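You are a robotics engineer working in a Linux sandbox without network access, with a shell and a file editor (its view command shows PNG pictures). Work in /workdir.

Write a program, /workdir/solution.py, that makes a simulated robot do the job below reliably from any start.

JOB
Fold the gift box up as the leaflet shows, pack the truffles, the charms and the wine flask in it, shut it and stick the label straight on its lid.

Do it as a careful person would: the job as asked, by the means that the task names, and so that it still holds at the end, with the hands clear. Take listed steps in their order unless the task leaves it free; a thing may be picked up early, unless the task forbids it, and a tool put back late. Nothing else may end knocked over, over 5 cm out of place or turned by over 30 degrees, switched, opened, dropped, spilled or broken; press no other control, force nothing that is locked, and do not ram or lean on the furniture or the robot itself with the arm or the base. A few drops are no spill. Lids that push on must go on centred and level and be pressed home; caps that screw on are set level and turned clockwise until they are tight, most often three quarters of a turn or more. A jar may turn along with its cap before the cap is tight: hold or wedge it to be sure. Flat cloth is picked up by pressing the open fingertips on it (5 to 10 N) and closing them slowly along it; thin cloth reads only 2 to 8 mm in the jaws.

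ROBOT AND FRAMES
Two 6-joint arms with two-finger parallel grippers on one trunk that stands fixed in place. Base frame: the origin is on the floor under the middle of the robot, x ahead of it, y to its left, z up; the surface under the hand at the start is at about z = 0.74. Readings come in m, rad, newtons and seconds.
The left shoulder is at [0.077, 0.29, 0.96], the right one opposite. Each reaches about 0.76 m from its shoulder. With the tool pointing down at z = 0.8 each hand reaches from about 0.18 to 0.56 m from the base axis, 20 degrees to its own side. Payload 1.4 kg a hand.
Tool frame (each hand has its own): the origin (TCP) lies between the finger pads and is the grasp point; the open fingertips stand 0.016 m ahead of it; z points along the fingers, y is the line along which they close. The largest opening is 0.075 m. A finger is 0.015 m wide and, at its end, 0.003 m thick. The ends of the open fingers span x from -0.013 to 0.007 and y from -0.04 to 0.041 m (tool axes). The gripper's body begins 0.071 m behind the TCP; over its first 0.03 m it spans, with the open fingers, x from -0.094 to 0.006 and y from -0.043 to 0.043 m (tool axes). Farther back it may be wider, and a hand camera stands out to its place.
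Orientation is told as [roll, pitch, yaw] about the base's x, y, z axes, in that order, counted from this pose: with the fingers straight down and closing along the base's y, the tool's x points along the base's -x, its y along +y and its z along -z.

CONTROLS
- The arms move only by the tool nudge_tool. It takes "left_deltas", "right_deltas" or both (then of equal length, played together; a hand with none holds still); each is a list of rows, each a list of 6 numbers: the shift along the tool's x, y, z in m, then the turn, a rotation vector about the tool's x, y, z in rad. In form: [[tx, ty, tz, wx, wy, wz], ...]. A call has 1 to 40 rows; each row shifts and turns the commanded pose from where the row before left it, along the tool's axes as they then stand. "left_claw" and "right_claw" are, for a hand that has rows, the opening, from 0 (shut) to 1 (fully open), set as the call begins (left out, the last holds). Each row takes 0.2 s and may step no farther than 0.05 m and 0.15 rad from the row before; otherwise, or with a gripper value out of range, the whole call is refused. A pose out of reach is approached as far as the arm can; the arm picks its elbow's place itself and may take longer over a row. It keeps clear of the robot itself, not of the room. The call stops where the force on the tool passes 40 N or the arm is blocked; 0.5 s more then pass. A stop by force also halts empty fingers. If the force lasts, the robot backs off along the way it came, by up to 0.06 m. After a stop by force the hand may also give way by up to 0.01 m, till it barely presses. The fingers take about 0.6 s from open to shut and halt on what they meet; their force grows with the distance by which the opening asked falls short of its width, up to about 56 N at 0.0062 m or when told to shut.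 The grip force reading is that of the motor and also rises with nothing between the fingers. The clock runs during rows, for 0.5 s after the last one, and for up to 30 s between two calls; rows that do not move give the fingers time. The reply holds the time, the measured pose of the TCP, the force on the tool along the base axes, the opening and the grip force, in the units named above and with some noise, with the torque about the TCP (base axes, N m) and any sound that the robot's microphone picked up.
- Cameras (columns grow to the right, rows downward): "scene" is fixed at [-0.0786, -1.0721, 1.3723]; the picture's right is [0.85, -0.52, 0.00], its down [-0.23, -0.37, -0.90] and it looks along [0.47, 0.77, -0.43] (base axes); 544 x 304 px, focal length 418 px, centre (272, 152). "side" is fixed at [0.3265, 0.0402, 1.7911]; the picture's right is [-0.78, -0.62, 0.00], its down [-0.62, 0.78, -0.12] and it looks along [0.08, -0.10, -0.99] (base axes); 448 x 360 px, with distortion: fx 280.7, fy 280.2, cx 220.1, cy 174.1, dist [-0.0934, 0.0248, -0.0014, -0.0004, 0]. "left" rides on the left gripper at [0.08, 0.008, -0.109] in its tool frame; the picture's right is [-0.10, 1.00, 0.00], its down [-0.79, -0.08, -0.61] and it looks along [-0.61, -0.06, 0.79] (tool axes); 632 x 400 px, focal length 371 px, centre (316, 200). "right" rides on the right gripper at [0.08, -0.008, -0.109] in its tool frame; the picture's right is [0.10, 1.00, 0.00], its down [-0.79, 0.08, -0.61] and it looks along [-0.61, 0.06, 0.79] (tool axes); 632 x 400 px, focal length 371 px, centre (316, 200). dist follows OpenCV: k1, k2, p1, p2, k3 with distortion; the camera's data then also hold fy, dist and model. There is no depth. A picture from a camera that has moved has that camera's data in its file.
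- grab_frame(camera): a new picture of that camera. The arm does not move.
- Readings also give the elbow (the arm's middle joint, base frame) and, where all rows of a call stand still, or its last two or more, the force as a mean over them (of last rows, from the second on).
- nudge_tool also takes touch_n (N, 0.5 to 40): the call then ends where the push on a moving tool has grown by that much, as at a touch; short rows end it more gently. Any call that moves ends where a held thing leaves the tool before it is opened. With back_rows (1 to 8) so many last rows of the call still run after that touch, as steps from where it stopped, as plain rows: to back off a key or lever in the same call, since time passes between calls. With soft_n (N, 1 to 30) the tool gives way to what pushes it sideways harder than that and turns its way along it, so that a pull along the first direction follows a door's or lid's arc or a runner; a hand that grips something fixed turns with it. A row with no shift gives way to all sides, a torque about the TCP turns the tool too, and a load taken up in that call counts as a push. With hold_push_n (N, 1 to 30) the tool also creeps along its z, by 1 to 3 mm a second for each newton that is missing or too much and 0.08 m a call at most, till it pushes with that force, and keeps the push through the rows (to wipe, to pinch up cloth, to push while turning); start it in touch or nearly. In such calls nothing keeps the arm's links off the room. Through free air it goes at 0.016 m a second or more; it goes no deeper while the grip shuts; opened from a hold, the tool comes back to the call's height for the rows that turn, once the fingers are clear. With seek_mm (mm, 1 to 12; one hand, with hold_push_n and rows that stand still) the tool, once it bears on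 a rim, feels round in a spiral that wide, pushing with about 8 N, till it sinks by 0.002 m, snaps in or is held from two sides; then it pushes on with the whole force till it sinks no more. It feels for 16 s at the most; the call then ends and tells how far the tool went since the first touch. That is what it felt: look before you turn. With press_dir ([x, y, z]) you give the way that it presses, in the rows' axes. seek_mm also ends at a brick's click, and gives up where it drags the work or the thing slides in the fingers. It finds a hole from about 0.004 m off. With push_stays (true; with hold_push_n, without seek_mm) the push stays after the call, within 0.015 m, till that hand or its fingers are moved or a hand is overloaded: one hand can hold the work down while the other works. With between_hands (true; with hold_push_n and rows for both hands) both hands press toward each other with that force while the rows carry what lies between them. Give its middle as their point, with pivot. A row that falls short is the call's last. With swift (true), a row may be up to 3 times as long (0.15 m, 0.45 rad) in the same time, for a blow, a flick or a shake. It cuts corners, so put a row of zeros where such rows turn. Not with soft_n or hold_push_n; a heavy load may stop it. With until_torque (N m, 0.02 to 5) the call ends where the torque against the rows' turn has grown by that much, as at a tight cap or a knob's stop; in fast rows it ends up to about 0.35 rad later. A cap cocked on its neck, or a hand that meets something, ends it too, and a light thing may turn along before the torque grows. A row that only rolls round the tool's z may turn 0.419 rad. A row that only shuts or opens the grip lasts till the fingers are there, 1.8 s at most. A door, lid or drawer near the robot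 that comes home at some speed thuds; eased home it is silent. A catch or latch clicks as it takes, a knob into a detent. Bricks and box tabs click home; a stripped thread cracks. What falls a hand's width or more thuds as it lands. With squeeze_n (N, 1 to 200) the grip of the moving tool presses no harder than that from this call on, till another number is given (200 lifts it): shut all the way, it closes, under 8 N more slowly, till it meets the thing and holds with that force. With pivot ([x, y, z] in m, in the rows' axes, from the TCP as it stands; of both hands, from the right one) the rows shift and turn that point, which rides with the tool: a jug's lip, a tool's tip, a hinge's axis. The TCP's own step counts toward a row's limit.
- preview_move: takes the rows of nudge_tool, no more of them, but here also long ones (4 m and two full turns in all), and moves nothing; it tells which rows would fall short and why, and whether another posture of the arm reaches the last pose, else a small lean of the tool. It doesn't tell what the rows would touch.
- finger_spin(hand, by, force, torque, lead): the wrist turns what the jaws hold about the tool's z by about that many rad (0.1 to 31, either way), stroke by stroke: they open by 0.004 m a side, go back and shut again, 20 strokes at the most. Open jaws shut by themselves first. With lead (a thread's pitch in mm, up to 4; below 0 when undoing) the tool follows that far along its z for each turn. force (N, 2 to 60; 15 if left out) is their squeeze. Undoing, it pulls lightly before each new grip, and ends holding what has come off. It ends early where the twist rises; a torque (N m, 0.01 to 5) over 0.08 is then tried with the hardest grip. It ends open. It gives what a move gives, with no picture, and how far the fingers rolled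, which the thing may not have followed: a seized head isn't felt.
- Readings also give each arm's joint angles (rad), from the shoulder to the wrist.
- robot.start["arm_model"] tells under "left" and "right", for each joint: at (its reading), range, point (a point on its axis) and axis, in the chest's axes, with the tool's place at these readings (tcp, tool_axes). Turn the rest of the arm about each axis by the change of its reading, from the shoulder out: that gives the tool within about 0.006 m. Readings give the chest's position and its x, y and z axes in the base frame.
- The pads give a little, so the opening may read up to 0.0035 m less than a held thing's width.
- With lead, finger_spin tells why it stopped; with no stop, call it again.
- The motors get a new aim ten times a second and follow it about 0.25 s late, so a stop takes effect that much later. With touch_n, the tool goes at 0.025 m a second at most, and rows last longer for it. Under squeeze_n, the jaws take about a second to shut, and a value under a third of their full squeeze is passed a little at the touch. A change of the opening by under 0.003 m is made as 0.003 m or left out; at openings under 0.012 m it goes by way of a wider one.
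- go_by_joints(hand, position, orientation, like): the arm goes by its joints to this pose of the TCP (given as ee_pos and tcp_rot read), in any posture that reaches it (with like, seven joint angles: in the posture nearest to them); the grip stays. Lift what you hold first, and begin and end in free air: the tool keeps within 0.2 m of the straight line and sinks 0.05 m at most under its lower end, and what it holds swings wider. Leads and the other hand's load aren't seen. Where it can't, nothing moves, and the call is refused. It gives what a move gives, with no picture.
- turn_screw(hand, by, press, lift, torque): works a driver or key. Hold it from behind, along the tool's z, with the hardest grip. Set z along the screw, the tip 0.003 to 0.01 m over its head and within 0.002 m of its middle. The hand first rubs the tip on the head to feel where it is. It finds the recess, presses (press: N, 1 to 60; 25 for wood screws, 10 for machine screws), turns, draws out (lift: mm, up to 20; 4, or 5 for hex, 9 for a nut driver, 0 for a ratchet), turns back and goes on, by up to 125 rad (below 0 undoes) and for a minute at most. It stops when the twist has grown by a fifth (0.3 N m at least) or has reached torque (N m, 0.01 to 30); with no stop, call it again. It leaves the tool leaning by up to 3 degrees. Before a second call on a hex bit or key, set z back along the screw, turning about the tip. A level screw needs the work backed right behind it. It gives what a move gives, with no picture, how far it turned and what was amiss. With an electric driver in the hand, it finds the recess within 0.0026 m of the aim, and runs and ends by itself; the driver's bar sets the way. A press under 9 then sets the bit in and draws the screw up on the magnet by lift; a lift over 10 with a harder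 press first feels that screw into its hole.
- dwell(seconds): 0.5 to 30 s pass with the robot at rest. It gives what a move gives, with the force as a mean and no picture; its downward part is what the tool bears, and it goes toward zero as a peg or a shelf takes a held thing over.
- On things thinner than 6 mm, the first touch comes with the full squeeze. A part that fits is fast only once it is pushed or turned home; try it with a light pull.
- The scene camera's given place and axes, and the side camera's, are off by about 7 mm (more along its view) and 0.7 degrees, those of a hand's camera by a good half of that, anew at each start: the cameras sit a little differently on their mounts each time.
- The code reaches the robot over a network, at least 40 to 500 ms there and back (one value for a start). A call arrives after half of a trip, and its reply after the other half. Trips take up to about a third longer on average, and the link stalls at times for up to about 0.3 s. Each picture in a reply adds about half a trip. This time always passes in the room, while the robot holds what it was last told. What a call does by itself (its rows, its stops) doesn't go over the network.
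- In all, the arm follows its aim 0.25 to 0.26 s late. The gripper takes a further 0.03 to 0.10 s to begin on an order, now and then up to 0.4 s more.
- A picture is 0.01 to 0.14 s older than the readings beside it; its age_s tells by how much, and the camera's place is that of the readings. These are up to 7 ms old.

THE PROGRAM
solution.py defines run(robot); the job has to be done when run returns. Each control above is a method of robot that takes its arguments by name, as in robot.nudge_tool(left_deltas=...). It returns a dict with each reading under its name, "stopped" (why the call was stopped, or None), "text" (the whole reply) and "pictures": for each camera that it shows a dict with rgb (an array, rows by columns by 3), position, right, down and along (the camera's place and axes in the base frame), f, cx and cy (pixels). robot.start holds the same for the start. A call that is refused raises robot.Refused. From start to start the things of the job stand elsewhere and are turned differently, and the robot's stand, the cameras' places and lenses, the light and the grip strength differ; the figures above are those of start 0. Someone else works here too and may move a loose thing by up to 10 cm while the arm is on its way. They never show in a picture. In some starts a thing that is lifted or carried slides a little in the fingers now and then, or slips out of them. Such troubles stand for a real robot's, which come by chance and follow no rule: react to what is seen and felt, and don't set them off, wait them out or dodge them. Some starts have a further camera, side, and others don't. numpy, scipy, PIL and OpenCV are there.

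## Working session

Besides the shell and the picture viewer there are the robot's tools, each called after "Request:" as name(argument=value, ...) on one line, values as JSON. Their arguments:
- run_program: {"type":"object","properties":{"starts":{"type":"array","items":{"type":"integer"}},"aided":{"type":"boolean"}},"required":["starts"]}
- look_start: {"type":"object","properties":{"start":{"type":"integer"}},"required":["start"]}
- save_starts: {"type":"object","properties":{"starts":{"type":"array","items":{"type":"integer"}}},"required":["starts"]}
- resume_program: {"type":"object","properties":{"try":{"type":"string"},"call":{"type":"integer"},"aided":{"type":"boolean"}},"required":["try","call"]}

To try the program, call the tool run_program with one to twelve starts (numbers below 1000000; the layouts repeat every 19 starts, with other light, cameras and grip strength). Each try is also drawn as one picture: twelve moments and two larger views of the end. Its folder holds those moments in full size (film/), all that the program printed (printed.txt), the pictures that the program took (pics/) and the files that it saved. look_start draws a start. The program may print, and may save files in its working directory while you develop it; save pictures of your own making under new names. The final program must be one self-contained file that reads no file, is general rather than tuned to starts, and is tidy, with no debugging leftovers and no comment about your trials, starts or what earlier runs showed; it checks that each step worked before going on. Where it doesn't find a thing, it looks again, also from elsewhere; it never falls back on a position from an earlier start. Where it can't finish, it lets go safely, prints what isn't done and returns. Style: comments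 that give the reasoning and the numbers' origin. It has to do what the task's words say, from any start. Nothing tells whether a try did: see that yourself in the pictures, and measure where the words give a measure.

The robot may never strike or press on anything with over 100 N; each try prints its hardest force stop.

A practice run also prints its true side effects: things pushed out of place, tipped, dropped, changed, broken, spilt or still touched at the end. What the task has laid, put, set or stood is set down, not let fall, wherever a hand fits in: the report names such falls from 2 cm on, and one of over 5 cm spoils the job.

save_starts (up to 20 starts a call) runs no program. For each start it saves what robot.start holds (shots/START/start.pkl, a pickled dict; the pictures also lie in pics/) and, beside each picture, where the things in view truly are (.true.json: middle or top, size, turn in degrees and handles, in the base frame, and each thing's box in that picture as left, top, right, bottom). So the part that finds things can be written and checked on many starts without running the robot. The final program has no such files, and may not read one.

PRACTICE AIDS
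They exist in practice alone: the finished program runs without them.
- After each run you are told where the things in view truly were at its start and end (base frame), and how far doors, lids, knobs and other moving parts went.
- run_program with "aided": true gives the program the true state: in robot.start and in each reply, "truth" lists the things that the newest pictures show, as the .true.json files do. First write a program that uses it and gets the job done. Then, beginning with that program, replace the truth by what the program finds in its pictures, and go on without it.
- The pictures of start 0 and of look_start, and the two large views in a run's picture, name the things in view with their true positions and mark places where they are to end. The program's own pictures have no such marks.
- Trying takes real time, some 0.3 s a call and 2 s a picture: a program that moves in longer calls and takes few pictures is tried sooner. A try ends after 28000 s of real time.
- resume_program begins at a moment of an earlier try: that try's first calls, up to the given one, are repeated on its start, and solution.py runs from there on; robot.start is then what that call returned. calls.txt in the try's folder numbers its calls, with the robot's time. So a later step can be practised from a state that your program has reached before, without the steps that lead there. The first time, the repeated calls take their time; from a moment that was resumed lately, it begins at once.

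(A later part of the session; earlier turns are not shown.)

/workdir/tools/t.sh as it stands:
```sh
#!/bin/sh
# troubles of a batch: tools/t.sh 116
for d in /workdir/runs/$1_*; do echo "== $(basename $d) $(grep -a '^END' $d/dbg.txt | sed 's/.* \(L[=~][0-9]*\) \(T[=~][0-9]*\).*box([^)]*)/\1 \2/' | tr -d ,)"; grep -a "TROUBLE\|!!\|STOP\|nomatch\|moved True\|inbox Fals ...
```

Request:
run_program(starts=[247,248,249,255,256,258,262,264,265,246], aided=true)

```text
start 247: the program ran to its end; ended at 1053 s after 411 calls; force stops 2, the hardest at 42 N; side effects: none; picture: runs/144_start247/film.png
truly, at the start (base frame, m): gift box middle [0.431, -0.088, 0.741], turned -102.0 degrees; truffles middle [0.476, 0.268, 0.753], turned -105.0 degrees; gift box inside top [0.435, -0.089, 0.743], turned -102.0 degrees; charms middle [0.394, 0.29, 0.753], turned -105.0 degrees; wine flask middle [0.558, 0.246, 0.755], turned -15.0 degrees; label middle [0.502, -0.408, 0.815], turned -110.0 degrees; gift box right front ear middle [0.319, -0.182, 0.741], turned to -0.0 degrees (shut 90.0, open 0.0); gift box front wall middle [0.341, -0.069, 0.741], turned to 0.0 degrees (shut 90.0, open 0.0); gift box right outer wall middle [0.404, -0.214, 0.741], turned to -0.0 degrees (shut 90.0, open 0.0); gift box left inner wall middle [0.474, 0.114, 0.741], turned to 0.0 degrees (shut 90.0, open 0.0); gift box left front ear middle [0.366, 0.043, 0.741], turned to -0.0 degrees (shut 90.0, open 0.0); gift box right wall top middle [0.396, -0.252, 0.741], turned to 0.0 degrees (shut 90.0, open 0.0); gift tray middle [0.476, 0.268, 0.746], turned -105.0 degrees; gift box left wall top middle [0.466, 0.076, 0.741], turned to 0.0 degrees (shut 90.0, open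 0.0); gift box right inner wall middle [0.388, -0.29, 0.741], turned to 0.0 degrees (shut 90.0, open 0.0); gift box left outer wall middle [0.458, 0.038, 0.741], turned to -0.0 degrees (shut 90.0, open 0.0)
truly, at the end (base frame, m): gift box middle [0.329, 0.011, 0.741], turned -81.0 degrees; truffles middle [0.326, 0.022, 0.751], turned -81.0 degrees; gift box inside top [0.333, 0.012, 0.743], turned -81.0 degrees; charms middle [0.324, 0.011, 0.768], turned -81.0 degrees; wine flask middle [0.322, 0.016, 0.786], turned 10.0 degrees; label middle [0.332, -0.006, 0.812], turned -81.0 degrees; gift box left wall top middle [0.315, 0.1, 0.812], turned to 92.3 degrees (shut 90.0, open 0.0); gift tray middle [0.476, 0.268, 0.746], turned -105.0 degrees; gift box left outer wall middle [0.314, 0.103, 0.777], turned to 89.6 degrees (shut 90.0, open 0.0); gift box left back ear middle [0.345, 0.105, 0.775], turned to 89.5 degrees (shut 90.0, open 0.0); gift box left inner wall middle [0.315, 0.096, 0.777], turned to 87.1 degrees (shut 90.0, open 0.0); gift box left lid wing middle [0.318, 0.091, 0.784], turned to 92.7 degrees (shut 90.0, open 0.0); gift box left front ear middle [0.283, 0.095, 0.776], turned to 89.5 degrees (shut 90.0, open 0.0); gift box right wall top middle [0.344, -0.078, 0.812], turned to 92.8 degrees (shut 90.0, open 0.0); gift box right front ear middle [0.313, -0.083, 0.776], turned to 89.5 degrees (shut 90.0, open 0.0); gift box right outer wall middle [0.345, -0.081, 0.777], turned to 89.6 degrees (shut 90.0, open 0.0)
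truly, parts that move: gift box right front ear turns from 90 (shut) to 0 (open) degrees: -0 at the start, -28.3 to 148.7 on the way, 89.5 at the end; gift box front wall turns from 90 (shut) to 0 (open) degrees: 0 at the start, -46 to 147.4 on the way, 89.4 at the end; gift box right outer wall turns from 90 (shut) to 0 (open) degrees: -0 at the start, -4.3 to 90.4 on the way, 89.6 at the end; gift box left inner wall turns from 90 (shut) to 0 (open) degrees: 0 at the start, 0 to 111.7 on the way, 87.1 at the end; gift box left front ear turns from 90 (shut) to 0 (open) degrees: -0 at the start, -28.3 to 145.9 on the way, 89.5 at the end; gift box right wall top turns from 90 (shut) to 0 (open) degrees: 0 at the start, -0.1 to 98.6 on the way, 92.8 at the end; gift box left wall top turns from 90 (shut) to 0 (open) degrees: 0 at the start, 0 to 97.6 on the way, 92.3 at the end; gift box right inner wall turns from 90 (shut) to 0 (open) degrees: 0 at the start, -0.1 to 109.9 on the way, 86.6 at the end

start 248: the program ran to its end; ended at 959 s after 428 calls; force stops 0; side effects: none; picture: runs/144_start248/film.png
truly, at the start (base frame, m): gift box middle [0.324, -0.036, 0.741], turned -121.0 degrees; truffles middle [0.369, 0.286, 0.753], turned -81.0 degrees; gift box inside top [0.328, -0.038, 0.743], turned -121.0 degrees; charms middle [0.285, 0.274, 0.753], turned -81.0 degrees; wine flask middle [0.453, 0.299, 0.755], turned 9.0 degrees; label middle [0.338, -0.446, 0.815], turned -64.0 degrees; gift box left front ear middle [0.306, 0.11, 0.741], turned to -0.0 degrees (shut 90.0, open 0.0); gift box left inner wall middle [0.431, 0.141, 0.741], turned to 0.0 degrees (shut 90.0, open 0.0); gift box left wall top middle [0.411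, 0.108, 0.741], turned to 0.0 degrees (shut 90.0, open 0.0); gift tray middle [0.369, 0.286, 0.746], turned -81.0 degrees; gift box left outer wall middle [0.391, 0.075, 0.741], turned to -0.0 degrees (shut 90.0, open 0.0); gift box right outer wall middle [0.258, -0.146, 0.741], turned to -0.0 degrees (shut 90.0, open 0.0); gift box right front ear middle [0.187, -0.087, 0.741], turned to -0.0 degrees (shut 90.0, open 0.0); gift box right wall top middle [0.238, -0.179, 0.741], turned to 0.0 degrees (shut 90.0, open 0.0); gift box front wall middle [0.246, 0.012, 0.741], turned to 0.0 degrees (shut 90.0, open 0.0); gift box right back ear middle [0.343, -0.181, 0.741], turned to 0.0 degrees (shut 90.0, open 0.0)
truly, at the end (base frame, m): gift box middle [0.359, -0.012, 0.741], turned -71.0 degrees; truffles middle [0.358, -0.005, 0.751], turned -71.0 degrees; gift box inside top [0.363, -0.01, 0.743], turned -71.0 degrees; charms middle [0.359, -0.012, 0.768], turned -71.0 degrees; label middle [0.363, -0.032, 0.812], turned -71.0 degrees; label feeder middle [0.377, -0.427, 0.777], turned -64.0 degrees; gift tray middle [0.369, 0.288, 0.746], turned -82.0 degrees; gift box right wall top middle [0.389, -0.097, 0.812], turned to 92.7 degrees (shut 90.0, open 0.0); gift box right front ear middle [0.359, -0.107, 0.776], turned to 89.5 degrees (shut 90.0, open 0.0); gift box left wall top middle [0.329, 0.074, 0.812], turned to 91.7 degrees (shut 90.0, open 0.0); gift box right outer wall middle [0.39, -0.1, 0.777], turned to 89.6 degrees (shut 90.0, open 0.0); gift box right inner wall middle [0.388, -0.093, 0.777], turned to 86.7 degrees (shut 90.0, open 0.0); gift box left back ear middle [0.358, 0.084, 0.775], turned to 89.5 degrees (shut 90.0, open 0.0); gift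 box left outer wall middle [0.328, 0.077, 0.777], turned to 89.6 degrees (shut 90.0, open 0.0); gift box left inner wall middle [0.331, 0.07, 0.777], turned to 87.7 degrees (shut 90.0, open 0.0); gift box left lid wing middle [0.335, 0.064, 0.784], turned to 95.4 degrees (shut 90.0, open 0.0)
truly, parts that move: gift box left front ear turns from 90 (shut) to 0 (open) degrees: -0 at the start, -22.4 to 144.2 on the way, 89.5 at the end; gift box left inner wall turns from 90 (shut) to 0 (open) degrees: 0 at the start, 0 to 113.2 on the way, 87.7 at the end; gift box left wall top turns from 90 (shut) to 0 (open) degrees: 0 at the start, 0 to 94.4 on the way, 91.7 at the end; gift box left outer wall turns from 90 (shut) to 0 (open) degrees: -0 at the start, -0.8 to 90.3 on the way, 89.6 at the end; gift box right outer wall turns from 90 (shut) to 0 (open) degrees: -0 at the start, -3.9 to 90.4 on the way, 89.6 at the end; gift box right front ear turns from 90 (shut) to 0 (open) degrees: -0 at the start, -22.4 to 138.9 on the way, 89.5 at the end; gift box right wall top turns from 90 (shut) to 0 (open) degrees: 0 at the start, -0.1 to 99.5 on the way, 92.7 at the end; gift box front wall turns from 90 (shut) to 0 (open) degrees: 0 at the start, -42.5 to 146.5 on the way, 89.4 at the end

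start 249: the program ran to its end; ended at 999 s after 423 calls; force stops 0; side effects: none; picture: runs/144_start249/film.png
truly, at the start (base frame, m): gift box middle [0.384, 0.037, 0.741], turned -110.0 degrees; truffles middle [0.471, 0.39, 0.753], turned -82.0 degrees; gift box inside top [0.387, 0.036, 0.743], turned -110.0 degrees; charms middle [0.387, 0.378, 0.753], turned -82.0 degrees; wine flask middle [0.555, 0.403, 0.755], turned 8.0 degrees; label middle [0.399, -0.316, 0.815], turned -74.0 degrees; label feeder middle [0.441, -0.304, 0.777], turned -74.0 degrees; gift box left front ear middle [0.339, 0.177, 0.741], turned to -0.0 degrees (shut 90.0, open 0.0); gift box left wall top middle [0.442, 0.195, 0.741], turned to 0.0 degrees (shut 90.0, open 0.0); gift box left inner wall middle [0.456, 0.23, 0.741], turned to 0.0 degrees (shut 90.0, open 0.0); gift box left outer wall middle [0.429, 0.158, 0.741], turned to -0.0 degrees (shut 90.0, open 0.0); gift box right inner wall middle [0.312, -0.156, 0.741], turned to 0.0 degrees (shut 90.0, open 0.0); gift box front wall middle [0.298, 0.069, 0.741], turned to 0.0 degrees (shut 90.0, open 0.0); gift tray middle [0.471, 0.39, 0.746], turned -82.0 degrees; gift box right wall top middle [0.325, -0.12, 0.741], turned to 0.0 degrees (shut 90.0, open 0.0); gift box left back ear middle [0.509, 0.114, 0.741], turned to 0.0 degrees (shut 90.0, open 0.0)
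truly, at the end (base frame, m): gift box middle [0.331, 0.004, 0.741], turned -79.0 degrees; truffles middle [0.329, 0.011, 0.751], turned -79.0 degrees; gift box inside top [0.335, 0.005, 0.743], turned -79.0 degrees; charms middle [0.329, 0.006, 0.768], turned -79.0 degrees; wine flask middle [0.332, 0.007, 0.786], turned 9.0 degrees; label middle [0.334, -0.017, 0.812], turned -80.0 degrees; label feeder middle [0.441, -0.304, 0.777], turned -74.0 degrees; gift box left wall top middle [0.314, 0.093, 0.812], turned to 91.4 degrees (shut 90.0, open 0.0); gift tray middle [0.471, 0.39, 0.746], turned -82.0 degrees; gift box left outer wall middle [0.313, 0.096, 0.777], turned to 89.6 degrees (shut 90.0, open 0.0); gift box left back ear middle [0.344, 0.099, 0.775], turned to 89.5 degrees (shut 90.0, open 0.0); gift box right wall top middle [0.348, -0.084, 0.812], turned to 93.4 degrees (shut 90.0, open 0.0); gift box left inner wall middle [0.314, 0.089, 0.777], turned to 88.0 degrees (shut 90.0, open 0.0); gift box left lid wing middle [0.317, 0.084, 0.784], turned to 92.9 degrees (shut 90.0, open 0.0); gift box left front ear middle [0.283, 0.087, 0.776], turned to 89.5 degrees (shut 90.0, open 0.0); gift box right front ear middle [0.316, -0.09, 0.776], turned to 89.5 degrees (shut 90.0, open 0.0)
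truly, parts that move: gift box left front ear turns from 90 (shut) to 0 (open) degrees: -0 at the start, -29.5 to 147.6 on the way, 89.5 at the end; gift box left wall top turns from 90 (shut) to 0 (open) degrees: 0 at the start, 0 to 94.5 on the way, 91.4 at the end; gift box left inner wall turns from 90 (shut) to 0 (open) degrees: 0 at the start, 0 to 110.8 on the way, 88 at the end; gift box left outer wall turns from 90 (shut) to 0 (open) degrees: -0 at the start, -0.8 to 90.4 on the way, 89.6 at the end; gift box right inner wall turns from 90 (shut) to 0 (open) degrees: 0 at the start, -0.1 to 102.6 on the way, 86 at the end; gift box front wall turns from 90 (shut) to 0 (open) degrees: 0 at the start, -42.1 to 147.7 on the way, 89.4 at the end; gift box right wall top turns from 90 (shut) to 0 (open) degrees: 0 at the start, -0.1 to 99.1 on the way, 93.4 at the end; gift box left back ear turns from 90 (shut) to 0 (open) degrees: 0 at the start, -0.1 to 124.2 on the way, 89.5 at the end

start 255: the program ran to its end; ended at 996 s after 416 calls; force stops 0; side effects: none; picture: runs/144_start255/film.png
truly, at the start (base frame, m): gift box middle [0.369, -0.037, 0.741], turned -59.0 degrees; truffles middle [0.466, 0.289, 0.753], turned -86.0 degrees; gift box inside top [0.373, -0.035, 0.743], turned -59.0 degrees; charms middle [0.381, 0.283, 0.753], turned -86.0 degrees; wine flask middle [0.551, 0.294, 0.755], turned 4.0 degrees; label middle [0.464, -0.389, 0.815], turned -124.0 degrees; gift box front wall middle [0.29, -0.083, 0.741], turned to 0.0 degrees (shut 90.0, open 0.0); gift box right front ear middle [0.35, -0.182, 0.741], turned to -0.0 degrees (shut 90.0, open 0.0); gift box left front ear middle [0.233, 0.017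, 0.741], turned to -0.0 degrees (shut 90.0, open 0.0); gift box right outer wall middle [0.435, -0.148, 0.741], turned to -0.0 degrees (shut 90.0, open 0.0); gift box left outer wall middle [0.304, 0.075, 0.741], turned to -0.0 degrees (shut 90.0, open 0.0); gift box back wall middle [0.449, 0.01, 0.741], turned to -0.0 degrees (shut 90.0, open 0.0); gift box right wall top middle [0.454, -0.181, 0.741], turned to 0.0 degrees (shut 90.0, open 0.0); gift box left wall top middle [0.284, 0.108, 0.741], turned to -0.0 degrees (shut 90.0, open 0.0); gift box right back ear middle [0.506, -0.09, 0.741], turned to 0.0 degrees (shut 90.0, open 0.0); gift box left inner wall middle [0.264, 0.141, 0.741], turned to 0.0 degrees (shut 90.0, open 0.0)
truly, at the end (base frame, m): gift box middle [0.326, 0.014, 0.741], turned -82.0 degrees; truffles middle [0.327, 0.022, 0.751], turned -83.0 degrees; gift box inside top [0.33, 0.015, 0.743], turned -82.0 degrees; charms middle [0.326, 0.017, 0.768], turned -83.0 degrees; wine flask middle [0.326, 0.016, 0.786], turned 7.0 degrees; label middle [0.33, -0.008, 0.812], turned -84.0 degrees; gift tray middle [0.467, 0.291, 0.746], turned -87.0 degrees; gift box left wall top middle [0.315, 0.104, 0.812], turned to 91.7 degrees (shut 90.0, open 0.0); label feeder middle [0.5, -0.412, 0.777], turned -124.0 degrees; gift box left outer wall middle [0.314, 0.107, 0.777], turned to 89.6 degrees (shut 90.0, open 0.0); gift box right wall top middle [0.338, -0.075, 0.812], turned to 92.9 degrees (shut 90.0, open 0.0); gift box left inner wall middle [0.315, 0.1, 0.777], turned to 87.8 degrees (shut 90.0, open 0.0); gift box left lid wing middle [0.318, 0.095, 0.784], turned to 91.2 degrees (shut 90.0, open 0.0); gift box left front ear middle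 [0.283, 0.099, 0.776], turned to 89.5 degrees (shut 90.0, open 0.0); gift box right front ear middle [0.307, -0.079, 0.776], turned to 89.5 degrees (shut 90.0, open 0.0); gift box right outer wall middle [0.339, -0.078, 0.777], turned to 89.6 degrees (shut 90.0, open 0.0)
truly, parts that move: gift box front wall turns from 90 (shut) to 0 (open) degrees: 0 at the start, -42.8 to 148.5 on the way, 89.4 at the end; gift box right front ear turns from 90 (shut) to 0 (open) degrees: -0 at the start, -33.1 to 146.4 on the way, 89.5 at the end; gift box left front ear turns from 90 (shut) to 0 (open) degrees: -0 at the start, -32.2 to 145.2 on the way, 89.5 at the end; gift box right outer wall turns from 90 (shut) to 0 (open) degrees: -0 at the start, -4.1 to 90.4 on the way, 89.6 at the end; gift box left outer wall turns from 90 (shut) to 0 (open) degrees: -0 at the start, -1.3 to 90.4 on the way, 89.6 at the end; gift box back wall turns from 90 (shut) to 0 (open) degrees: -0 at the start, -0.1 to 139.1 on the way, 90.9 at the end; gift box right wall top turns from 90 (shut) to 0 (open) degrees: 0 at the start, 0 to 98.3 on the way, 92.9 at the end; gift box left wall top turns from 90 (shut) to 0 (open) degrees: -0 at the start, -0.4 to 96.6 on the way, 91.7 at the end

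start 256: the program ran to its end; ended at 324 s after 150 calls; force stops 4, the hardest at 41 N; side effects: gift box front is still touched; gift box right front ear is still touched; picture: runs/144_start256/film.png
truly, at the start (base frame, m): gift box middle [0.432, -0.109, 0.741], turned -71.0 degrees; truffles middle [0.419, 0.245, 0.753], turned -94.0 degrees; gift box inside top [0.436, -0.108, 0.743], turned -71.0 degrees; charms middle [0.335, 0.251, 0.753], turned -94.0 degrees; wine flask middle [0.504, 0.239, 0.755], turned -4.0 degrees; label middle [0.365, -0.444, 0.815], turned -109.0 degrees; gift box front wall middle [0.345, -0.139, 0.741], turned to 0.0 degrees (shut 90.0, open 0.0); gift box left front ear middle [0.309, -0.03, 0.741], turned to -0.0 degrees (shut 90.0, open 0.0); gift box left inner wall middle [0.364, 0.085, 0.741], turned to 0.0 degrees (shut 90.0, open 0.0); gift box right front ear middle [0.384, -0.248, 0.741], turned to -0.0 degrees (shut 90.0, open 0.0); gift box left wall top middle [0.377, 0.049, 0.741], turned to 0.0 degrees (shut 90.0, open 0.0); gift box left outer wall middle [0.39, 0.013, 0.741], turned to -0.0 degrees (shut 90.0, open 0.0); gift tray middle [0.419, 0.245, 0.746], turned -94.0 degrees; gift box right outer wall middle [0.475, -0.231, 0.741], turned to -0.0 degrees (shut 90.0, open 0.0); gift box left back ear middle [0.48, 0.029, 0.741], turned to 0.0 degrees (shut 90.0, open 0.0); gift box right wall top middle [0.487, -0.268, 0.741], turned to 0.0 degrees (shut 90.0, open 0.0)
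truly, at the end (base frame, m): gift box middle [0.347, -0.132, 0.741], turned -96.0 degrees; truffles middle [0.419, 0.245, 0.753], turned -94.0 degrees; gift box inside top [0.351, -0.133, 0.743], turned -96.0 degrees; charms middle [0.335, 0.251, 0.753], turned -94.0 degrees; wine flask middle [0.504, 0.239, 0.755], turned -4.0 degrees; label middle [0.365, -0.444, 0.815], turned -109.0 degrees; gift box right front ear middle [0.277, -0.24, 0.776], turned to -8.7 degrees (shut 90.0, open 0.0); gift box front wall middle [0.293, -0.127, 0.777], turned to 92.7 degrees (shut 90.0, open 0.0); gift box right outer wall middle [0.334, -0.261, 0.742], turned to 0.3 degrees (shut 90.0, open 0.0); gift box right wall top middle [0.329, -0.299, 0.742], turned to -0.0 degrees (shut 90.0, open 0.0); gift box right back ear middle [0.402, -0.254, 0.774], turned to 0.2 degrees (shut 90.0, open 0.0); gift box left front ear middle [0.319, -0.018, 0.775], turned to 35.9 degrees (shut 90.0, open 0.0); gift box left lid wing middle [0.451, -0.034, 0.861], turned to 0.0 degrees (shut 90.0, open 0.0); gift box right inner wall middle [0.325, -0.337, 0.742], turned to -0.1 degrees (shut 90.0, open 0.0); gift box back wall middle [0.415, -0.14, 0.775], turned to 70.5 degrees (shut 90.0, open 0.0); gift box left back ear middle [0.402, -0.041, 0.782], turned to 74.8 degrees (shut 90.0, open 0.0)
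truly, parts that move: gift box front wall turns from 90 (shut) to 0 (open) degrees: 0 at the start, -64.2 to 150.8 on the way, 92.7 at the end; gift box left front ear turns from 90 (shut) to 0 (open) degrees: -0 at the start, -40.5 to 67.8 on the way, 35.9 at the end; gift box left inner wall turns from 90 (shut) to 0 (open) degrees: 0 at the start, -0.1 to 0 on the way, -0 at the end; gift box right front ear turns from 90 (shut) to 0 (open) degrees: -0 at the start, -43 to 1.5 on the way, -8.7 at the end; gift box left wall top turns from 90 (shut) to 0 (open) degrees: 0 at the start, -0.1 to 0.4 on the way, 0.4 at the end; gift box left outer wall turns from 90 (shut) to 0 (open) degrees: -0 at the start, -0.7 to 2 on the way, -0.1 at the end; gift box right outer wall turns from 90 (shut) to 0 (open) degrees: -0 at the start, -3.8 to 2.1 on the way, 0.3 at the end; gift box left back ear turns from 90 (shut) to 0 (open) degrees: 0 at the start, 0 to 132.3 on the way, 74.8 at the end
STOP folding the ears in folding an ear: stopped in row 24 (left hand): the force on the tool passed its limit at 41 N (the readings are from after the stop); the commanded pose is now the measured one

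start 258: the program ran to its end; ended at 985 s after 419 calls; force stops 0; side effects: none; picture: runs/144_start258/film.png
truly, at the start (base frame, m): gift box middle [0.414, -0.035, 0.741], turned -122.0 degrees; truffles middle [0.423, 0.36, 0.753], turned -98.0 degrees; gift box inside top [0.418, -0.037, 0.743], turned -122.0 degrees; charms middle [0.339, 0.372, 0.753], turned -98.0 degrees; wine flask middle [0.507, 0.347, 0.755], turned -8.0 degrees; label middle [0.447, -0.317, 0.815], turned -121.0 degrees; door lever middle [0.039, 0.622, 1.021], turned to -0.0 degrees (shut 0.0, open 40.0); label feeder middle [0.484, -0.339, 0.777], turned -121.0 degrees; gift box right inner wall middle [0.307, -0.21, 0.741], turned to 0.0 degrees (shut 90.0, open 0.0); gift tray middle [0.423, 0.36, 0.746], turned -98.0 degrees; gift box right wall top middle [0.327, -0.178, 0.741], turned to 0.0 degrees (shut 90.0, open 0.0); gift box right back ear middle [0.431, -0.18, 0.741], turned to 0.0 degrees (shut 90.0, open 0.0); gift box right outer wall middle [0.347, -0.144, 0.741], turned to -0.0 degrees (shut 90.0, open 0.0); gift box right lid wing middle [0.513, -0.222, 0.741], turned to 0.0 degrees (shut 90.0, open 0.0); gift box right front ear middle [0.277, -0.085, 0.741], turned to -0.0 degrees (shut 90.0, open 0.0); gift box back wall middle [0.493, -0.083, 0.741], turned to -0.0 degrees (shut 90.0, open 0.0)
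truly, at the end (base frame, m): gift box middle [0.336, -0.005, 0.741], turned -81.0 degrees; truffles middle [0.337, 0.002, 0.751], turned -81.0 degrees; gift box inside top [0.34, -0.004, 0.743], turned -81.0 degrees; charms middle [0.335, -0.002, 0.768], turned -80.0 degrees; wine flask middle [0.337, -0.001, 0.786], turned 9.0 degrees; label middle [0.339, -0.024, 0.812], turned -81.0 degrees; gift tray middle [0.423, 0.36, 0.746], turned -98.0 degrees; label feeder middle [0.484, -0.339, 0.777], turned -121.0 degrees; gift box left wall top middle [0.321, 0.084, 0.812], turned to 91.4 degrees (shut 90.0, open 0.0); gift box right wall top middle [0.351, -0.094, 0.812], turned to 92.9 degrees (shut 90.0, open 0.0); gift box left outer wall middle [0.321, 0.087, 0.777], turned to 89.6 degrees (shut 90.0, open 0.0); gift box right front ear middle [0.32, -0.099, 0.776], turned to 89.5 degrees (shut 90.0, open 0.0); gift box left back ear middle [0.352, 0.089, 0.775], turned to 89.5 degrees (shut 90.0, open 0.0); gift box right outer wall middle [0.351, -0.097, 0.777], turned to 89.6 degrees (shut 90.0, open 0.0); gift box left inner wall middle [0.322, 0.08, 0.777], turned to 88.1 degrees (shut 90.0, open 0.0); gift box left lid wing middle [0.325, 0.076, 0.784], turned to 89.6 degrees (shut 90.0, open 0.0)
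truly, parts that move: door lever turns from 0 (shut) to 40 (open) degrees: -0 at the start, -0 to -0 on the way, -0 at the end; gift box right inner wall turns from 90 (shut) to 0 (open) degrees: 0 at the start, -0.1 to 108.5 on the way, 86.5 at the end; gift box right wall top turns from 90 (shut) to 0 (open) degrees: 0 at the start, -0.1 to 99.6 on the way, 92.9 at the end; gift box right back ear turns from 90 (shut) to 0 (open) degrees: 0 at the start, -0.4 to 141.1 on the way, 89.5 at the end; gift box right outer wall turns from 90 (shut) to 0 (open) degrees: -0 at the start, -4.1 to 90.4 on the way, 89.6 at the end; gift box right lid wing turns from 90 (shut) to 0 (open) degrees: 0 at the start, -1.3 to 164.2 on the way, 93.7 at the end; gift box right front ear turns from 90 (shut) to 0 (open) degrees: -0 at the start, -27.4 to 140.3 on the way, 89.5 at the end; gift box back wall turns from 90 (shut) to 0 (open) degrees: -0 at the start, -0.1 to 138.8 on the way, 91 at the end

start 262: the program ran to its end; ended at 1098 s after 417 calls; force stops 1, the hardest at 42 N; side effects: none; picture: runs/144_start262/film.png
truly, at the start (base frame, m): gift box middle [0.344, -0.159, 0.741], turned -119.0 degrees; truffles middle [0.374, 0.256, 0.753], turned -101.0 degrees; gift box inside top [0.348, -0.161, 0.743], turned -119.0 degrees; charms middle [0.291, 0.273, 0.753], turned -101.0 degrees; wine flask middle [0.458, 0.239, 0.755], turned -11.0 degrees; label middle [0.351, -0.45, 0.815], turned -103.0 degrees; gift box right outer wall middle [0.282, -0.272, 0.741], turned to -0.0 degrees (shut 90.0, open 0.0); gift box back wall middle [0.425, -0.204, 0.741], turned to -0.0 degrees (shut 90.0, open 0.0); gift box right back ear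 middle [0.368, -0.304, 0.741], turned to 0.0 degrees (shut 90.0, open 0.0); gift box front wall middle [0.264, -0.114, 0.741], turned to 0.0 degrees (shut 90.0, open 0.0); gift box right wall top middle [0.263, -0.306, 0.741], turned to 0.0 degrees (shut 90.0, open 0.0); gift box right front ear middle [0.209, -0.216, 0.741], turned to -0.0 degrees (shut 90.0, open 0.0); gift box left front ear middle [0.321, -0.014, 0.741], turned to -0.0 degrees (shut 90.0, open 0.0); gift box right inner wall middle [0.244, -0.339, 0.741], turned to 0.0 degrees (shut 90.0, open 0.0); gift box lid middle [0.504, -0.248, 0.741], turned to -0.0 degrees (shut 90.0, open 0.0); gift box left outer wall middle [0.407, -0.046, 0.741], turned to -0.0 degrees (shut 90.0, open 0.0)
truly, at the end (base frame, m): gift box middle [0.338, 0.002, 0.741], turned -81.0 degrees; truffles middle [0.336, 0.007, 0.751], turned -81.0 degrees; gift box inside top [0.341, 0.003, 0.743], turned -81.0 degrees; charms middle [0.334, 0.001, 0.768], turned -81.0 degrees; wine flask middle [0.336, 0.004, 0.786], turned 10.0 degrees; label middle [0.338, -0.014, 0.812], turned -83.0 degrees; gift tray middle [0.374, 0.256, 0.746], turned -101.0 degrees; label feeder middle [0.393, -0.459, 0.777], turned -103.0 degrees; gift box left wall top middle [0.323, 0.091, 0.812], turned to 91.9 degrees (shut 90.0, open 0.0); gift box right wall top middle [0.352, -0.087, 0.812], turned to 92.7 degrees (shut 90.0, open 0.0); gift box right front ear middle [0.321, -0.092, 0.776], turned to 89.5 degrees (shut 90.0, open 0.0); gift box left outer wall middle [0.323, 0.094, 0.777], turned to 89.6 degrees (shut 90.0, open 0.0); gift box left back ear middle [0.353, 0.096, 0.775], turned to 89.5 degrees (shut 90.0, open 0.0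); gift box right outer wall middle [0.352, -0.09, 0.777], turned to 89.6 degrees (shut 90.0, open 0.0); gift box left inner wall middle [0.324, 0.087, 0.777], turned to 87.5 degrees (shut 90.0, open 0.0); gift box left lid wing middle [0.327, 0.081, 0.784], turned to 95.0 degrees (shut 90.0, open 0.0)
truly, parts that move: gift box right outer wall turns from 90 (shut) to 0 (open) degrees: -0 at the start, -3.9 to 90.4 on the way, 89.6 at the end; gift box back wall turns from 90 (shut) to 0 (open) degrees: -0 at the start, -0.1 to 138.8 on the way, 91 at the end; gift box right back ear turns from 90 (shut) to 0 (open) degrees: 0 at the start, -0.5 to 143.5 on the way, 89.5 at the end; gift box front wall turns from 90 (shut) to 0 (open) degrees: 0 at the start, -41.6 to 147.5 on the way, 89.4 at the end; gift box right wall top turns from 90 (shut) to 0 (open) degrees: 0 at the start, 0 to 99.5 on the way, 92.7 at the end; gift box right front ear turns from 90 (shut) to 0 (open) degrees: -0 at the start, -28.6 to 144 on the way, 89.5 at the end; gift box left front ear turns from 90 (shut) to 0 (open) degrees: -0 at the start, -28.6 to 145.6 on the way, 89.5 at the end; gift box right inner wall turns from 90 (shut) to 0 (open) degrees: 0 at the start, -0.1 to 109.2 on the way, 86.7 at the end

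start 264: the program ran to its end; ended at 1020 s after 412 calls; force stops 0; side effects: none; picture: runs/144_start264/film.png
truly, at the start (base frame, m): gift box middle [0.463, -0.119, 0.741], turned -99.0 degrees; truffles middle [0.468, 0.218, 0.753], turned -67.0 degrees; gift box inside top [0.467, -0.12, 0.743], turned -99.0 degrees; charms middle [0.39, 0.184, 0.753], turned -67.0 degrees; wine flask middle [0.547, 0.251, 0.755], turned 23.0 degrees; label middle [0.402, -0.514, 0.815], turned -127.0 degrees; gift box front wall middle [0.372, -0.105, 0.741], turned to 0.0 degrees (shut 90.0, open 0.0); gift box right front ear middle [0.355, -0.219, 0.741], turned to -0.0 degrees (shut 90.0, open 0.0); gift box left front ear middle [0.391, 0.009, 0.741], turned to -0.0 degrees (shut 90.0, open 0.0); gift box right outer wall middle [0.443, -0.247, 0.741], turned to -0.0 degrees (shut 90.0, open 0.0); gift tray middle [0.468, 0.218, 0.746], turned -67.0 degrees; gift box left inner wall middle [0.495, 0.085, 0.741], turned to 0.0 degrees (shut 90.0, open 0.0); gift box right wall top middle [0.437, -0.285, 0.741], turned to 0.0 degrees (shut 90.0, open 0.0); gift box left wall top middle [0.489, 0.047, 0.741], turned to 0.0 degrees (shut 90.0, open 0.0); gift box left outer wall middle [0.483, 0.008, 0.741], turned to -0.0 degrees (shut 90.0, open 0.0); gift box right inner wall middle [0.431, -0.323, 0.741], turned to 0.0 degrees (shut 90.0, open 0.0)
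truly, at the end (base frame, m): gift box middle [0.338, -0.018, 0.741], turned -77.0 degrees; truffles middle [0.338, -0.012, 0.751], turned -77.0 degrees; gift box inside top [0.342, -0.017, 0.743], turned -77.0 degrees; wine flask middle [0.337, -0.019, 0.786], turned 13.0 degrees; label middle [0.34, -0.037, 0.812], turned -77.0 degrees; gift box right wall top middle [0.358, -0.106, 0.812], turned to 93.0 degrees (shut 90.0, open 0.0); gift tray middle [0.462, 0.227, 0.746], turned -71.0 degrees; gift box right front ear middle [0.328, -0.113, 0.776], turned to 89.5 degrees (shut 90.0, open 0.0); gift box right outer wall middle [0.359, -0.109, 0.777], turned to 89.6 degrees (shut 90.0, open 0.0); gift box right inner wall middle [0.357, -0.102, 0.777], turned to 86.5 degrees (shut 90.0, open 0.0); gift box right lid wing middle [0.358, -0.094, 0.784], turned to 97.4 degrees (shut 90.0, open 0.0); gift box left wall top middle [0.317, 0.07, 0.812], turned to 91.0 degrees (shut 90.0, open 0.0); gift box right back ear middle [0.388, -0.098, 0.775], turned to 89.5 degrees (shut 90.0, open 0.0); door lever middle [0.089, 0.472, 1.021], turned to -0.0 degrees (shut 0.0, open 40.0); gift box left back ear middle [0.347, 0.077, 0.775], turned to 89.5 degrees (shut 90.0, open 0.0); gift box left outer wall middle [0.316, 0.073, 0.777], turned to 89.6 degrees (shut 90.0, open 0.0)
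truly, parts that move: gift box front wall turns from 90 (shut) to 0 (open) degrees: 0 at the start, -42.1 to 147.3 on the way, 89.4 at the end; gift box right front ear turns from 90 (shut) to 0 (open) degrees: -0 at the start, -27.9 to 147.2 on the way, 89.5 at the end; gift box left front ear turns from 90 (shut) to 0 (open) degrees: -0 at the start, -27.9 to 142.9 on the way, 89.5 at the end; gift box right outer wall turns from 90 (shut) to 0 (open) degrees: -0 at the start, -3.9 to 90.4 on the way, 89.6 at the end; gift box left inner wall turns from 90 (shut) to 0 (open) degrees: 0 at the start, 0 to 108.9 on the way, 88.4 at the end; gift box right wall top turns from 90 (shut) to 0 (open) degrees: 0 at the start, 0 to 99.4 on the way, 93 at the end; gift box left wall top turns from 90 (shut) to 0 (open) degrees: 0 at the start, 0 to 94.2 on the way, 91 at the end; gift box left outer wall turns from 90 (shut) to 0 (open) degrees: -0 at the start, -0.8 to 90.4 on the way, 89.6 at the end

start 265: the program ran to its end; ended at 1026 s after 413 calls; force stops 0; side effects: none; picture: runs/144_start265/film.png
truly, at the start (base frame, m): gift box middle [0.342, -0.058, 0.741], turned -115.0 degrees; truffles middle [0.371, 0.358, 0.753], turned -83.0 degrees; gift box inside top [0.346, -0.06, 0.743], turned -115.0 degrees; charms middle [0.286, 0.347, 0.753], turned -83.0 degrees; wine flask middle [0.455, 0.369, 0.755], turned 7.0 degrees; label middle [0.316, -0.41, 0.815], turned -82.0 degrees; gift box front wall middle [0.259, -0.019, 0.741], turned to 0.0 degrees (shut 90.0, open 0.0); gift box right front ear middle [0.211, -0.123, 0.741], turned to -0.0 degrees (shut 90.0, open 0.0); gift box right outer wall middle [0.287,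 -0.175, 0.741], turned to -0.0 degrees (shut 90.0, open 0.0); gift box left front ear middle [0.31, 0.085, 0.741], turned to -0.0 degrees (shut 90.0, open 0.0); gift box right wall top middle [0.27, -0.21, 0.741], turned to 0.0 degrees (shut 90.0, open 0.0); gift box back wall middle [0.425, -0.097, 0.741], turned to -0.0 degrees (shut 90.0, open 0.0); gift box left outer wall middle [0.397, 0.059, 0.741], turned to -0.0 degrees (shut 90.0, open 0.0); gift tray middle [0.371, 0.358, 0.746], turned -83.0 degrees; gift box right back ear middle [0.375, -0.201, 0.741], turned to 0.0 degrees (shut 90.0, open 0.0); gift box left inner wall middle [0.43, 0.128, 0.741], turned to 0.0 degrees (shut 90.0, open 0.0)
truly, at the end (base frame, m): gift box middle [0.368, -0.007, 0.741], turned -71.0 degrees; truffles middle [0.369, -0.001, 0.751], turned -71.0 degrees; gift box inside top [0.372, -0.006, 0.743], turned -71.0 degrees; charms middle [0.369, -0.009, 0.768], turned -71.0 degrees; wine flask middle [0.368, -0.009, 0.786], turned 18.0 degrees; label middle [0.376, -0.027, 0.812], turned -72.0 degrees; label feeder middle [0.359, -0.404, 0.777], turned -82.0 degrees; gift tray middle [0.371, 0.358, 0.746], turned -83.0 degrees; gift box right wall top middle [0.397, -0.092, 0.812], turned to 93.1 degrees (shut 90.0, open 0.0); gift box right front ear middle [0.367, -0.102, 0.776], turned to 89.5 degrees (shut 90.0, open 0.0); gift box left wall top middle [0.339, 0.079, 0.812], turned to 90.8 degrees (shut 90.0, open 0.0); gift box right outer wall middle [0.398, -0.096, 0.777], turned to 89.6 degrees (shut 90.0, open 0.0); gift box left back ear middle [0.369, 0.088, 0.775], turned to 89.5 degrees (shut 90.0, open 0.0); gift box left outer wall middle [0.338, 0.082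, 0.777], turned to 89.6 degrees (shut 90.0, open 0.0); gift box right inner wall middle [0.396, -0.089, 0.777], turned to 86.3 degrees (shut 90.0, open 0.0); gift box left inner wall middle [0.341, 0.075, 0.777], turned to 88.6 degrees (shut 90.0, open 0.0)
truly, parts that move: gift box front wall turns from 90 (shut) to 0 (open) degrees: 0 at the start, -41.2 to 146.3 on the way, 89.4 at the end; gift box right front ear turns from 90 (shut) to 0 (open) degrees: -0 at the start, -22 to 145.2 on the way, 89.5 at the end; gift box right outer wall turns from 90 (shut) to 0 (open) degrees: -0 at the start, -4 to 90.3 on the way, 89.6 at the end; gift box left front ear turns from 90 (shut) to 0 (open) degrees: -0 at the start, -22 to 146.3 on the way, 89.5 at the end; gift box right wall top turns from 90 (shut) to 0 (open) degrees: 0 at the start, -0.1 to 99.4 on the way, 93.1 at the end; gift box back wall turns from 90 (shut) to 0 (open) degrees: -0 at the start, -0.1 to 138.8 on the way, 90.9 at the end; gift box left outer wall turns from 90 (shut) to 0 (open) degrees: -0 at the start, -0.8 to 90.4 on the way, 89.6 at the end; gift box right back ear turns from 90 (shut) to 0 (open) degrees: 0 at the start, -0.4 to 145 on the way, 89.5 at the end

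start 246: the program ran to its end; ended at 938 s after 429 calls; force stops 0; side effects: none; picture: runs/144_start246/film.png
truly, at the start (base frame, m): gift box middle [0.342, -0.058, 0.741], turned -115.0 degrees; truffles middle [0.371, 0.358, 0.753], turned -83.0 degrees; gift box inside top [0.346, -0.06, 0.743], turned -115.0 degrees; charms middle [0.286, 0.347, 0.753], turned -83.0 degrees; wine flask middle [0.455, 0.369, 0.755], turned 7.0 degrees; label middle [0.316, -0.41, 0.815], turned -82.0 degrees; gift box right outer wall middle [0.287, -0.175, 0.741], turned to -0.0 degrees (shut 90.0, open 0.0); gift box front wall middle [0.259, -0.019, 0.741], turned to 0.0 degrees (shut 90.0, open 0.0); gift box left inner wall middle [0.43, 0.128, 0.741], turned to 0.0 degrees (shut 90.0, open 0.0); gift box back wall middle [0.425, -0.097, 0.741], turned to -0.0 degrees (shut 90.0, open 0.0); gift box right front ear middle [0.211, -0.123, 0.741], turned to -0.0 degrees (shut 90.0, open 0.0); gift box left front ear middle [0.31, 0.085, 0.741], turned to -0.0 degrees (shut 90.0, open 0.0); gift box left wall top middle [0.414, 0.094, 0.741], turned to 0.0 degrees (shut 90.0, open 0.0); gift box right back ear middle [0.375, -0.201, 0.741], turned to 0.0 degrees (shut 90.0, open 0.0); gift box right wall top middle [0.27, -0.21, 0.741], turned to 0.0 degrees (shut 90.0, open 0.0); gift box left outer wall middle [0.397, 0.059, 0.741], turned to -0.0 degrees (shut 90.0, open 0.0)
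truly, at the end (base frame, m): gift box middle [0.366, -0.017, 0.741], turned -71.0 degrees; truffles middle [0.366, -0.013, 0.751], turned -71.0 degrees; gift box inside top [0.37, -0.015, 0.743], turned -71.0 degrees; charms middle [0.366, -0.018, 0.768], turned -71.0 degrees; wine flask middle [0.366, -0.017, 0.786], turned 19.0 degrees; label middle [0.373, -0.034, 0.812], turned -72.0 degrees; label feeder middle [0.359, -0.404, 0.777], turned -82.0 degrees; gift tray middle [0.371, 0.358, 0.746], turned -83.0 degrees; gift box right wall top middle [0.395, -0.102, 0.812], turned to 92.8 degrees (shut 90.0, open 0.0); gift box right front ear middle [0.366, -0.112, 0.776], turned to 89.5 degrees (shut 90.0, open 0.0); gift box right outer wall middle [0.397, -0.105, 0.777], turned to 89.6 degrees (shut 90.0, open 0.0); gift box right inner wall middle [0.394, -0.098, 0.777], turned to 86.6 degrees (shut 90.0, open 0.0); gift box left wall top middle [0.336, 0.068, 0.812], turned to 91.2 degrees (shut 90.0, open 0.0); gift box right lid wing middle [0.394, -0.092, 0.784], turned to 92.7 degrees (shut 90.0, open 0.0); gift box left back ear middle [0.365, 0.078, 0.775], turned to 89.5 degrees (shut 90.0, open 0.0); gift box left outer wall middle [0.335, 0.072, 0.777], turned to 89.6 degrees (shut 90.0, open 0.0)
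truly, parts that move: gift box right outer wall turns from 90 (shut) to 0 (open) degrees: -0 at the start, -4.1 to 90.4 on the way, 89.6 at the end; gift box front wall turns from 90 (shut) to 0 (open) degrees: 0 at the start, -42.3 to 146.5 on the way, 89.4 at the end; gift box left inner wall turns from 90 (shut) to 0 (open) degrees: 0 at the start, 0 to 110.2 on the way, 88.2 at the end; gift box back wall turns from 90 (shut) to 0 (open) degrees: -0 at the start, -0.1 to 138.8 on the way, 91 at the end; gift box right front ear turns from 90 (shut) to 0 (open) degrees: -0 at the start, -27.1 to 144.1 on the way, 89.5 at the end; gift box left front ear turns from 90 (shut) to 0 (open) degrees: -0 at the start, -27.1 to 145.2 on the way, 89.5 at the end; gift box left wall top turns from 90 (shut) to 0 (open) degrees: 0 at the start, 0 to 94.4 on the way, 91.2 at the end; gift box right back ear turns from 90 (shut) to 0 (open) degrees: 0 at the start, -0.5 to 143.2 on the way, 89.5 at the end
```

```bash
cd /workdir; tools/t.sh 144 130; cut -c1-190 runs/144_start256/dbg.txt
```

```text
== 144_start246 L~91 T~88 c[0 -1 28 0 0] l[1 -18 72 -1 2] t[1 4 11 0 0] w[0 0 46 0 0]
739 c338 fold_wing L TROUBLE the crease has not stayed bent | box(367 -17 y21 t0)
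== 144_start247 L~92 T~88 c[-5 1 28 0 0] l[0 -17 72 0 2] t[-1 11 11 0 0] w[-6 6 46 1 0]
   !! stopped in row 2 (right hand): the held thing left the tool
   !! stopped in row 4 (right hand):  40 N 
   !! heard: click, click stopped in row 5 (right hand):  42 N 
   !! stopped in row 10 (left hand): the held thing left the tool
== 144_start248 L~92 T~88 c[0 0 28 0 0] l[-3 -20 72 0 2] t[1 7 11 0 0] w[1 6 46 0 0]
754 c335 fold_wing L TROUBLE the crease has not stayed bent | box(365 -12 y20 t0)
   !! stopped in row 11 (left hand): the held thing left the tool
   !! stopped in row 6 (left hand): the held thing left the tool
== 144_start249 L~91 T~88 c[-2 2 28 0 0] l[-1 -21 72 -1 3] t[-1 7 11 0 0] w[2 3 46 -2 0]
   !! stopped in row 6 (left hand): the held thing left the tool
595 c238 pack_item truffles  TROUBLE it isn't in the jaws | box(356 5 y26 t0)
   !! stopped in row 12 (left hand): the held thing left the tool
== 144_start255 L~92 T~88 c[0 3 28 -1 0] l[1 -22 72 -2 2] t[2 8 11 -1 0] w[0 2 46 -1 0]
== 144_start256 
   !! stopped in row 1 (right hand):  40 N 
   !! stopped in row 22 (left hand):  41 N 
287 c129 fold_front_ear L TROUBLE stopped in row 22 (left hand):  41 N 
   !! stopped in row 22 (left hand):  41 N 
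302 c136 fold_front_ear L TROUBLE stopped in row 22 (left hand):  41 N 
   !! stopped in row 24 (left hand):  41 N 
317 c143 fold_front_ear L TROUBLE stopped in row 24 (left hand):  41 N 
STOP folding the ears in folding an ear: stopped in row 24 (left hand):  41 N 
== 144_start258 L~91 T~88 c[-1 3 28 1 0] l[0 -19 72 0 2] t[2 7 11 0 0] w[2 4 46 0 0]
   !! the right forearm leant on something, up to 8 N
   !! the right forearm leant on something, up to 6 N
   !! the right forearm leant on something, up to 8 N
778 c327 fold_wing L TROUBLE the crease has not stayed bent | box(340 -5 y11 t0)
   !! stopped in row 10 (left hand): the held thing left the tool
== 144_start262 L~92 T~88 c[-4 0 28 0 0] l[-3 -16 72 -2 2] t[-1 5 11 0 0] w[-2 2 46 1 0]
   !! stopped in row 9 (left hand): the held thing left the tool
   !! stopped in row 6 (left hand): the held thing left the tool
   !! stopped in row 1 (right hand):  42 N 
== 144_start264 L~92 T~88 c[3 -2 28 1 0] l[-2 -19 72 0 2] t[1 6 11 0 0] w[-1 -1 46 0 0]
   !! stopped in row 11 (left hand): the held thing left the tool
   !! stopped in row 6 (left hand): the held thing left the tool
== 144_start265 L~92 T~88 c[0 -2 28 0 0] l[1 -22 72 -1 2] t[3 5 11 0 0] w[-1 -2 46 -1 0]
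   !! stopped in row 6 (left hand): the held thing left the tool
58 cal t box e(-0.0 -4.6 y0.3) [  1.0   1.1  -3.1   1.7 -10.6   2.0] [-1.6  0.2  4.4 -8.2 -3.7 -0.8] w1.5
74 survey  tray e(-2.6 0.2 y-0.2) eeder e(-5.5 -4.1 y0.6)
SAVED s1 call 33 t=74
    look R v20 q0.97  e(-0.1 -4.6 y0.3)  sh [-0.7 -0.8  0.9]
80 c37 make_room R |  box(432 -109 y19 t0)
    bear [ 0.8  0.1 23.3] dz -4.8
   !! stopped in row 1 (right hand): the force on the tool passed its limit at 40 N (the readings are from after the stop); the commanded pose is now the measured one
    settle off 9.6
    look L v22 q0.97  e(0.5 -4.6 y0.5)  sh [ 0.4 -0.5  1.1]
116 c33 lift_front  | F~70 box(444 -107 y19 t0)
132 c60 carry R   | F=84 box(348 -82 y4 t0)
    look L v24 q0.99  e(0.7 -4.1 y0.1)  sh [1.0 0.6 0.3]
    settle off 3.7
    look R v26 q0.99  e(1.1 -3.7 y0.3)  sh [0.4 1.5 1.2]
    look L v28 q1.00  e(1.1 -2.5 y-0.4)  sh [0.6 0.4 0.3]
    bear [-1.6  0.2 22.8] dz -4.8
    look L v30 q1.00  e(1.3 -4.0 y-0.4)  sh [-1.7  1.1 -2.2]
209 c82 flip  | B~64 F~92 L~5 box(342 -85 y2 t0)
230 c102 overfold_front  | B~49 F=92 L~5 b=64 lfe=-20 lo=2 rfe=-7 box(343 -81 y1 t2)
    look L v32 q0.96  e(0.2 -4.7 y-0.7) rfe+11 sh [ 0.6 -0.3 -2.3]
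238 c102 set_front  | B=63 F=93 L~5 lfe=-20 rfe=-9 box(339 -81 y2 t0)
SAVED s2 call 117 t=238
248 c117 carry R   | B=63 F=93 L=5 lfe=-20 rfe=-8 box(336 -113 y-1 t0)
    look L v34 q0.99  e(1.4 -4.8 y-0.1) F-3 rfe+3 sh [-1.4  0.9 -1.5]
    look L v36 q0.99  e(1.4 -3.7 y-0.6) F-3 rfe+4 sh [-1.1  3.4 -1.7]
278 c122 fold_back_ear L  | B~68 F~93 L~5 lbe~75 lfe~-20 rfe~-8 box(335 -113 y0 t0)
   !! stopped in row 22 (left hand): the force on the tool passed its limit at 41 N (the readings are from after the stop); the commanded pose is now the measured one
287 c129 fold_front_ear L TROUBLE stopped in row 22 (left hand): the force on the tool passed its limit at 41 N (the readings are from after the stop); the commanded pose is now the measured
    settle off 5.2
    look L v38 q0.90  e(1.3 -3.2 y-0.5) F-3 lfe-47 rfe+3 sh [-1.6  5.3 -2.0]
   !! stopped in row 22 (left hand): the force on the tool passed its limit at 41 N (the readings are from after the stop); the commanded pose is now the measured one
302 c136 fold_front_ear L TROUBLE stopped in row 22 (left hand): the force on the tool passed its limit at 41 N (the readings are from after the stop); the commanded pose is now the measured
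    settle off 4.4
    look L v40 q0.90  e(1.1 -3.8 y0.2) F-3 lfe-51 rfe+3 sh [-1.6  4.6 -2.0]
   !! stopped in row 24 (left hand): the force on the tool passed its limit at 41 N (the readings are from after the stop); the commanded pose is now the measured one
317 c143 fold_front_ear L TROUBLE stopped in row 24 (left hand): the force on the tool passed its limit at 41 N (the readings are from after the stop); the commanded pose is now the measured
    settle off 2.8
    look L v42 q0.90  e(1.0 -3.8 y-0.2) F-3 lfe-57 rfe+4 sh [-1.4  4.9 -1.8]
STOP folding the ears in folding an ear: stopped in row 24 (left hand): the force on the tool passed its limit at 41 N (the readings are from after the stop); the commanded pose is now the m
```

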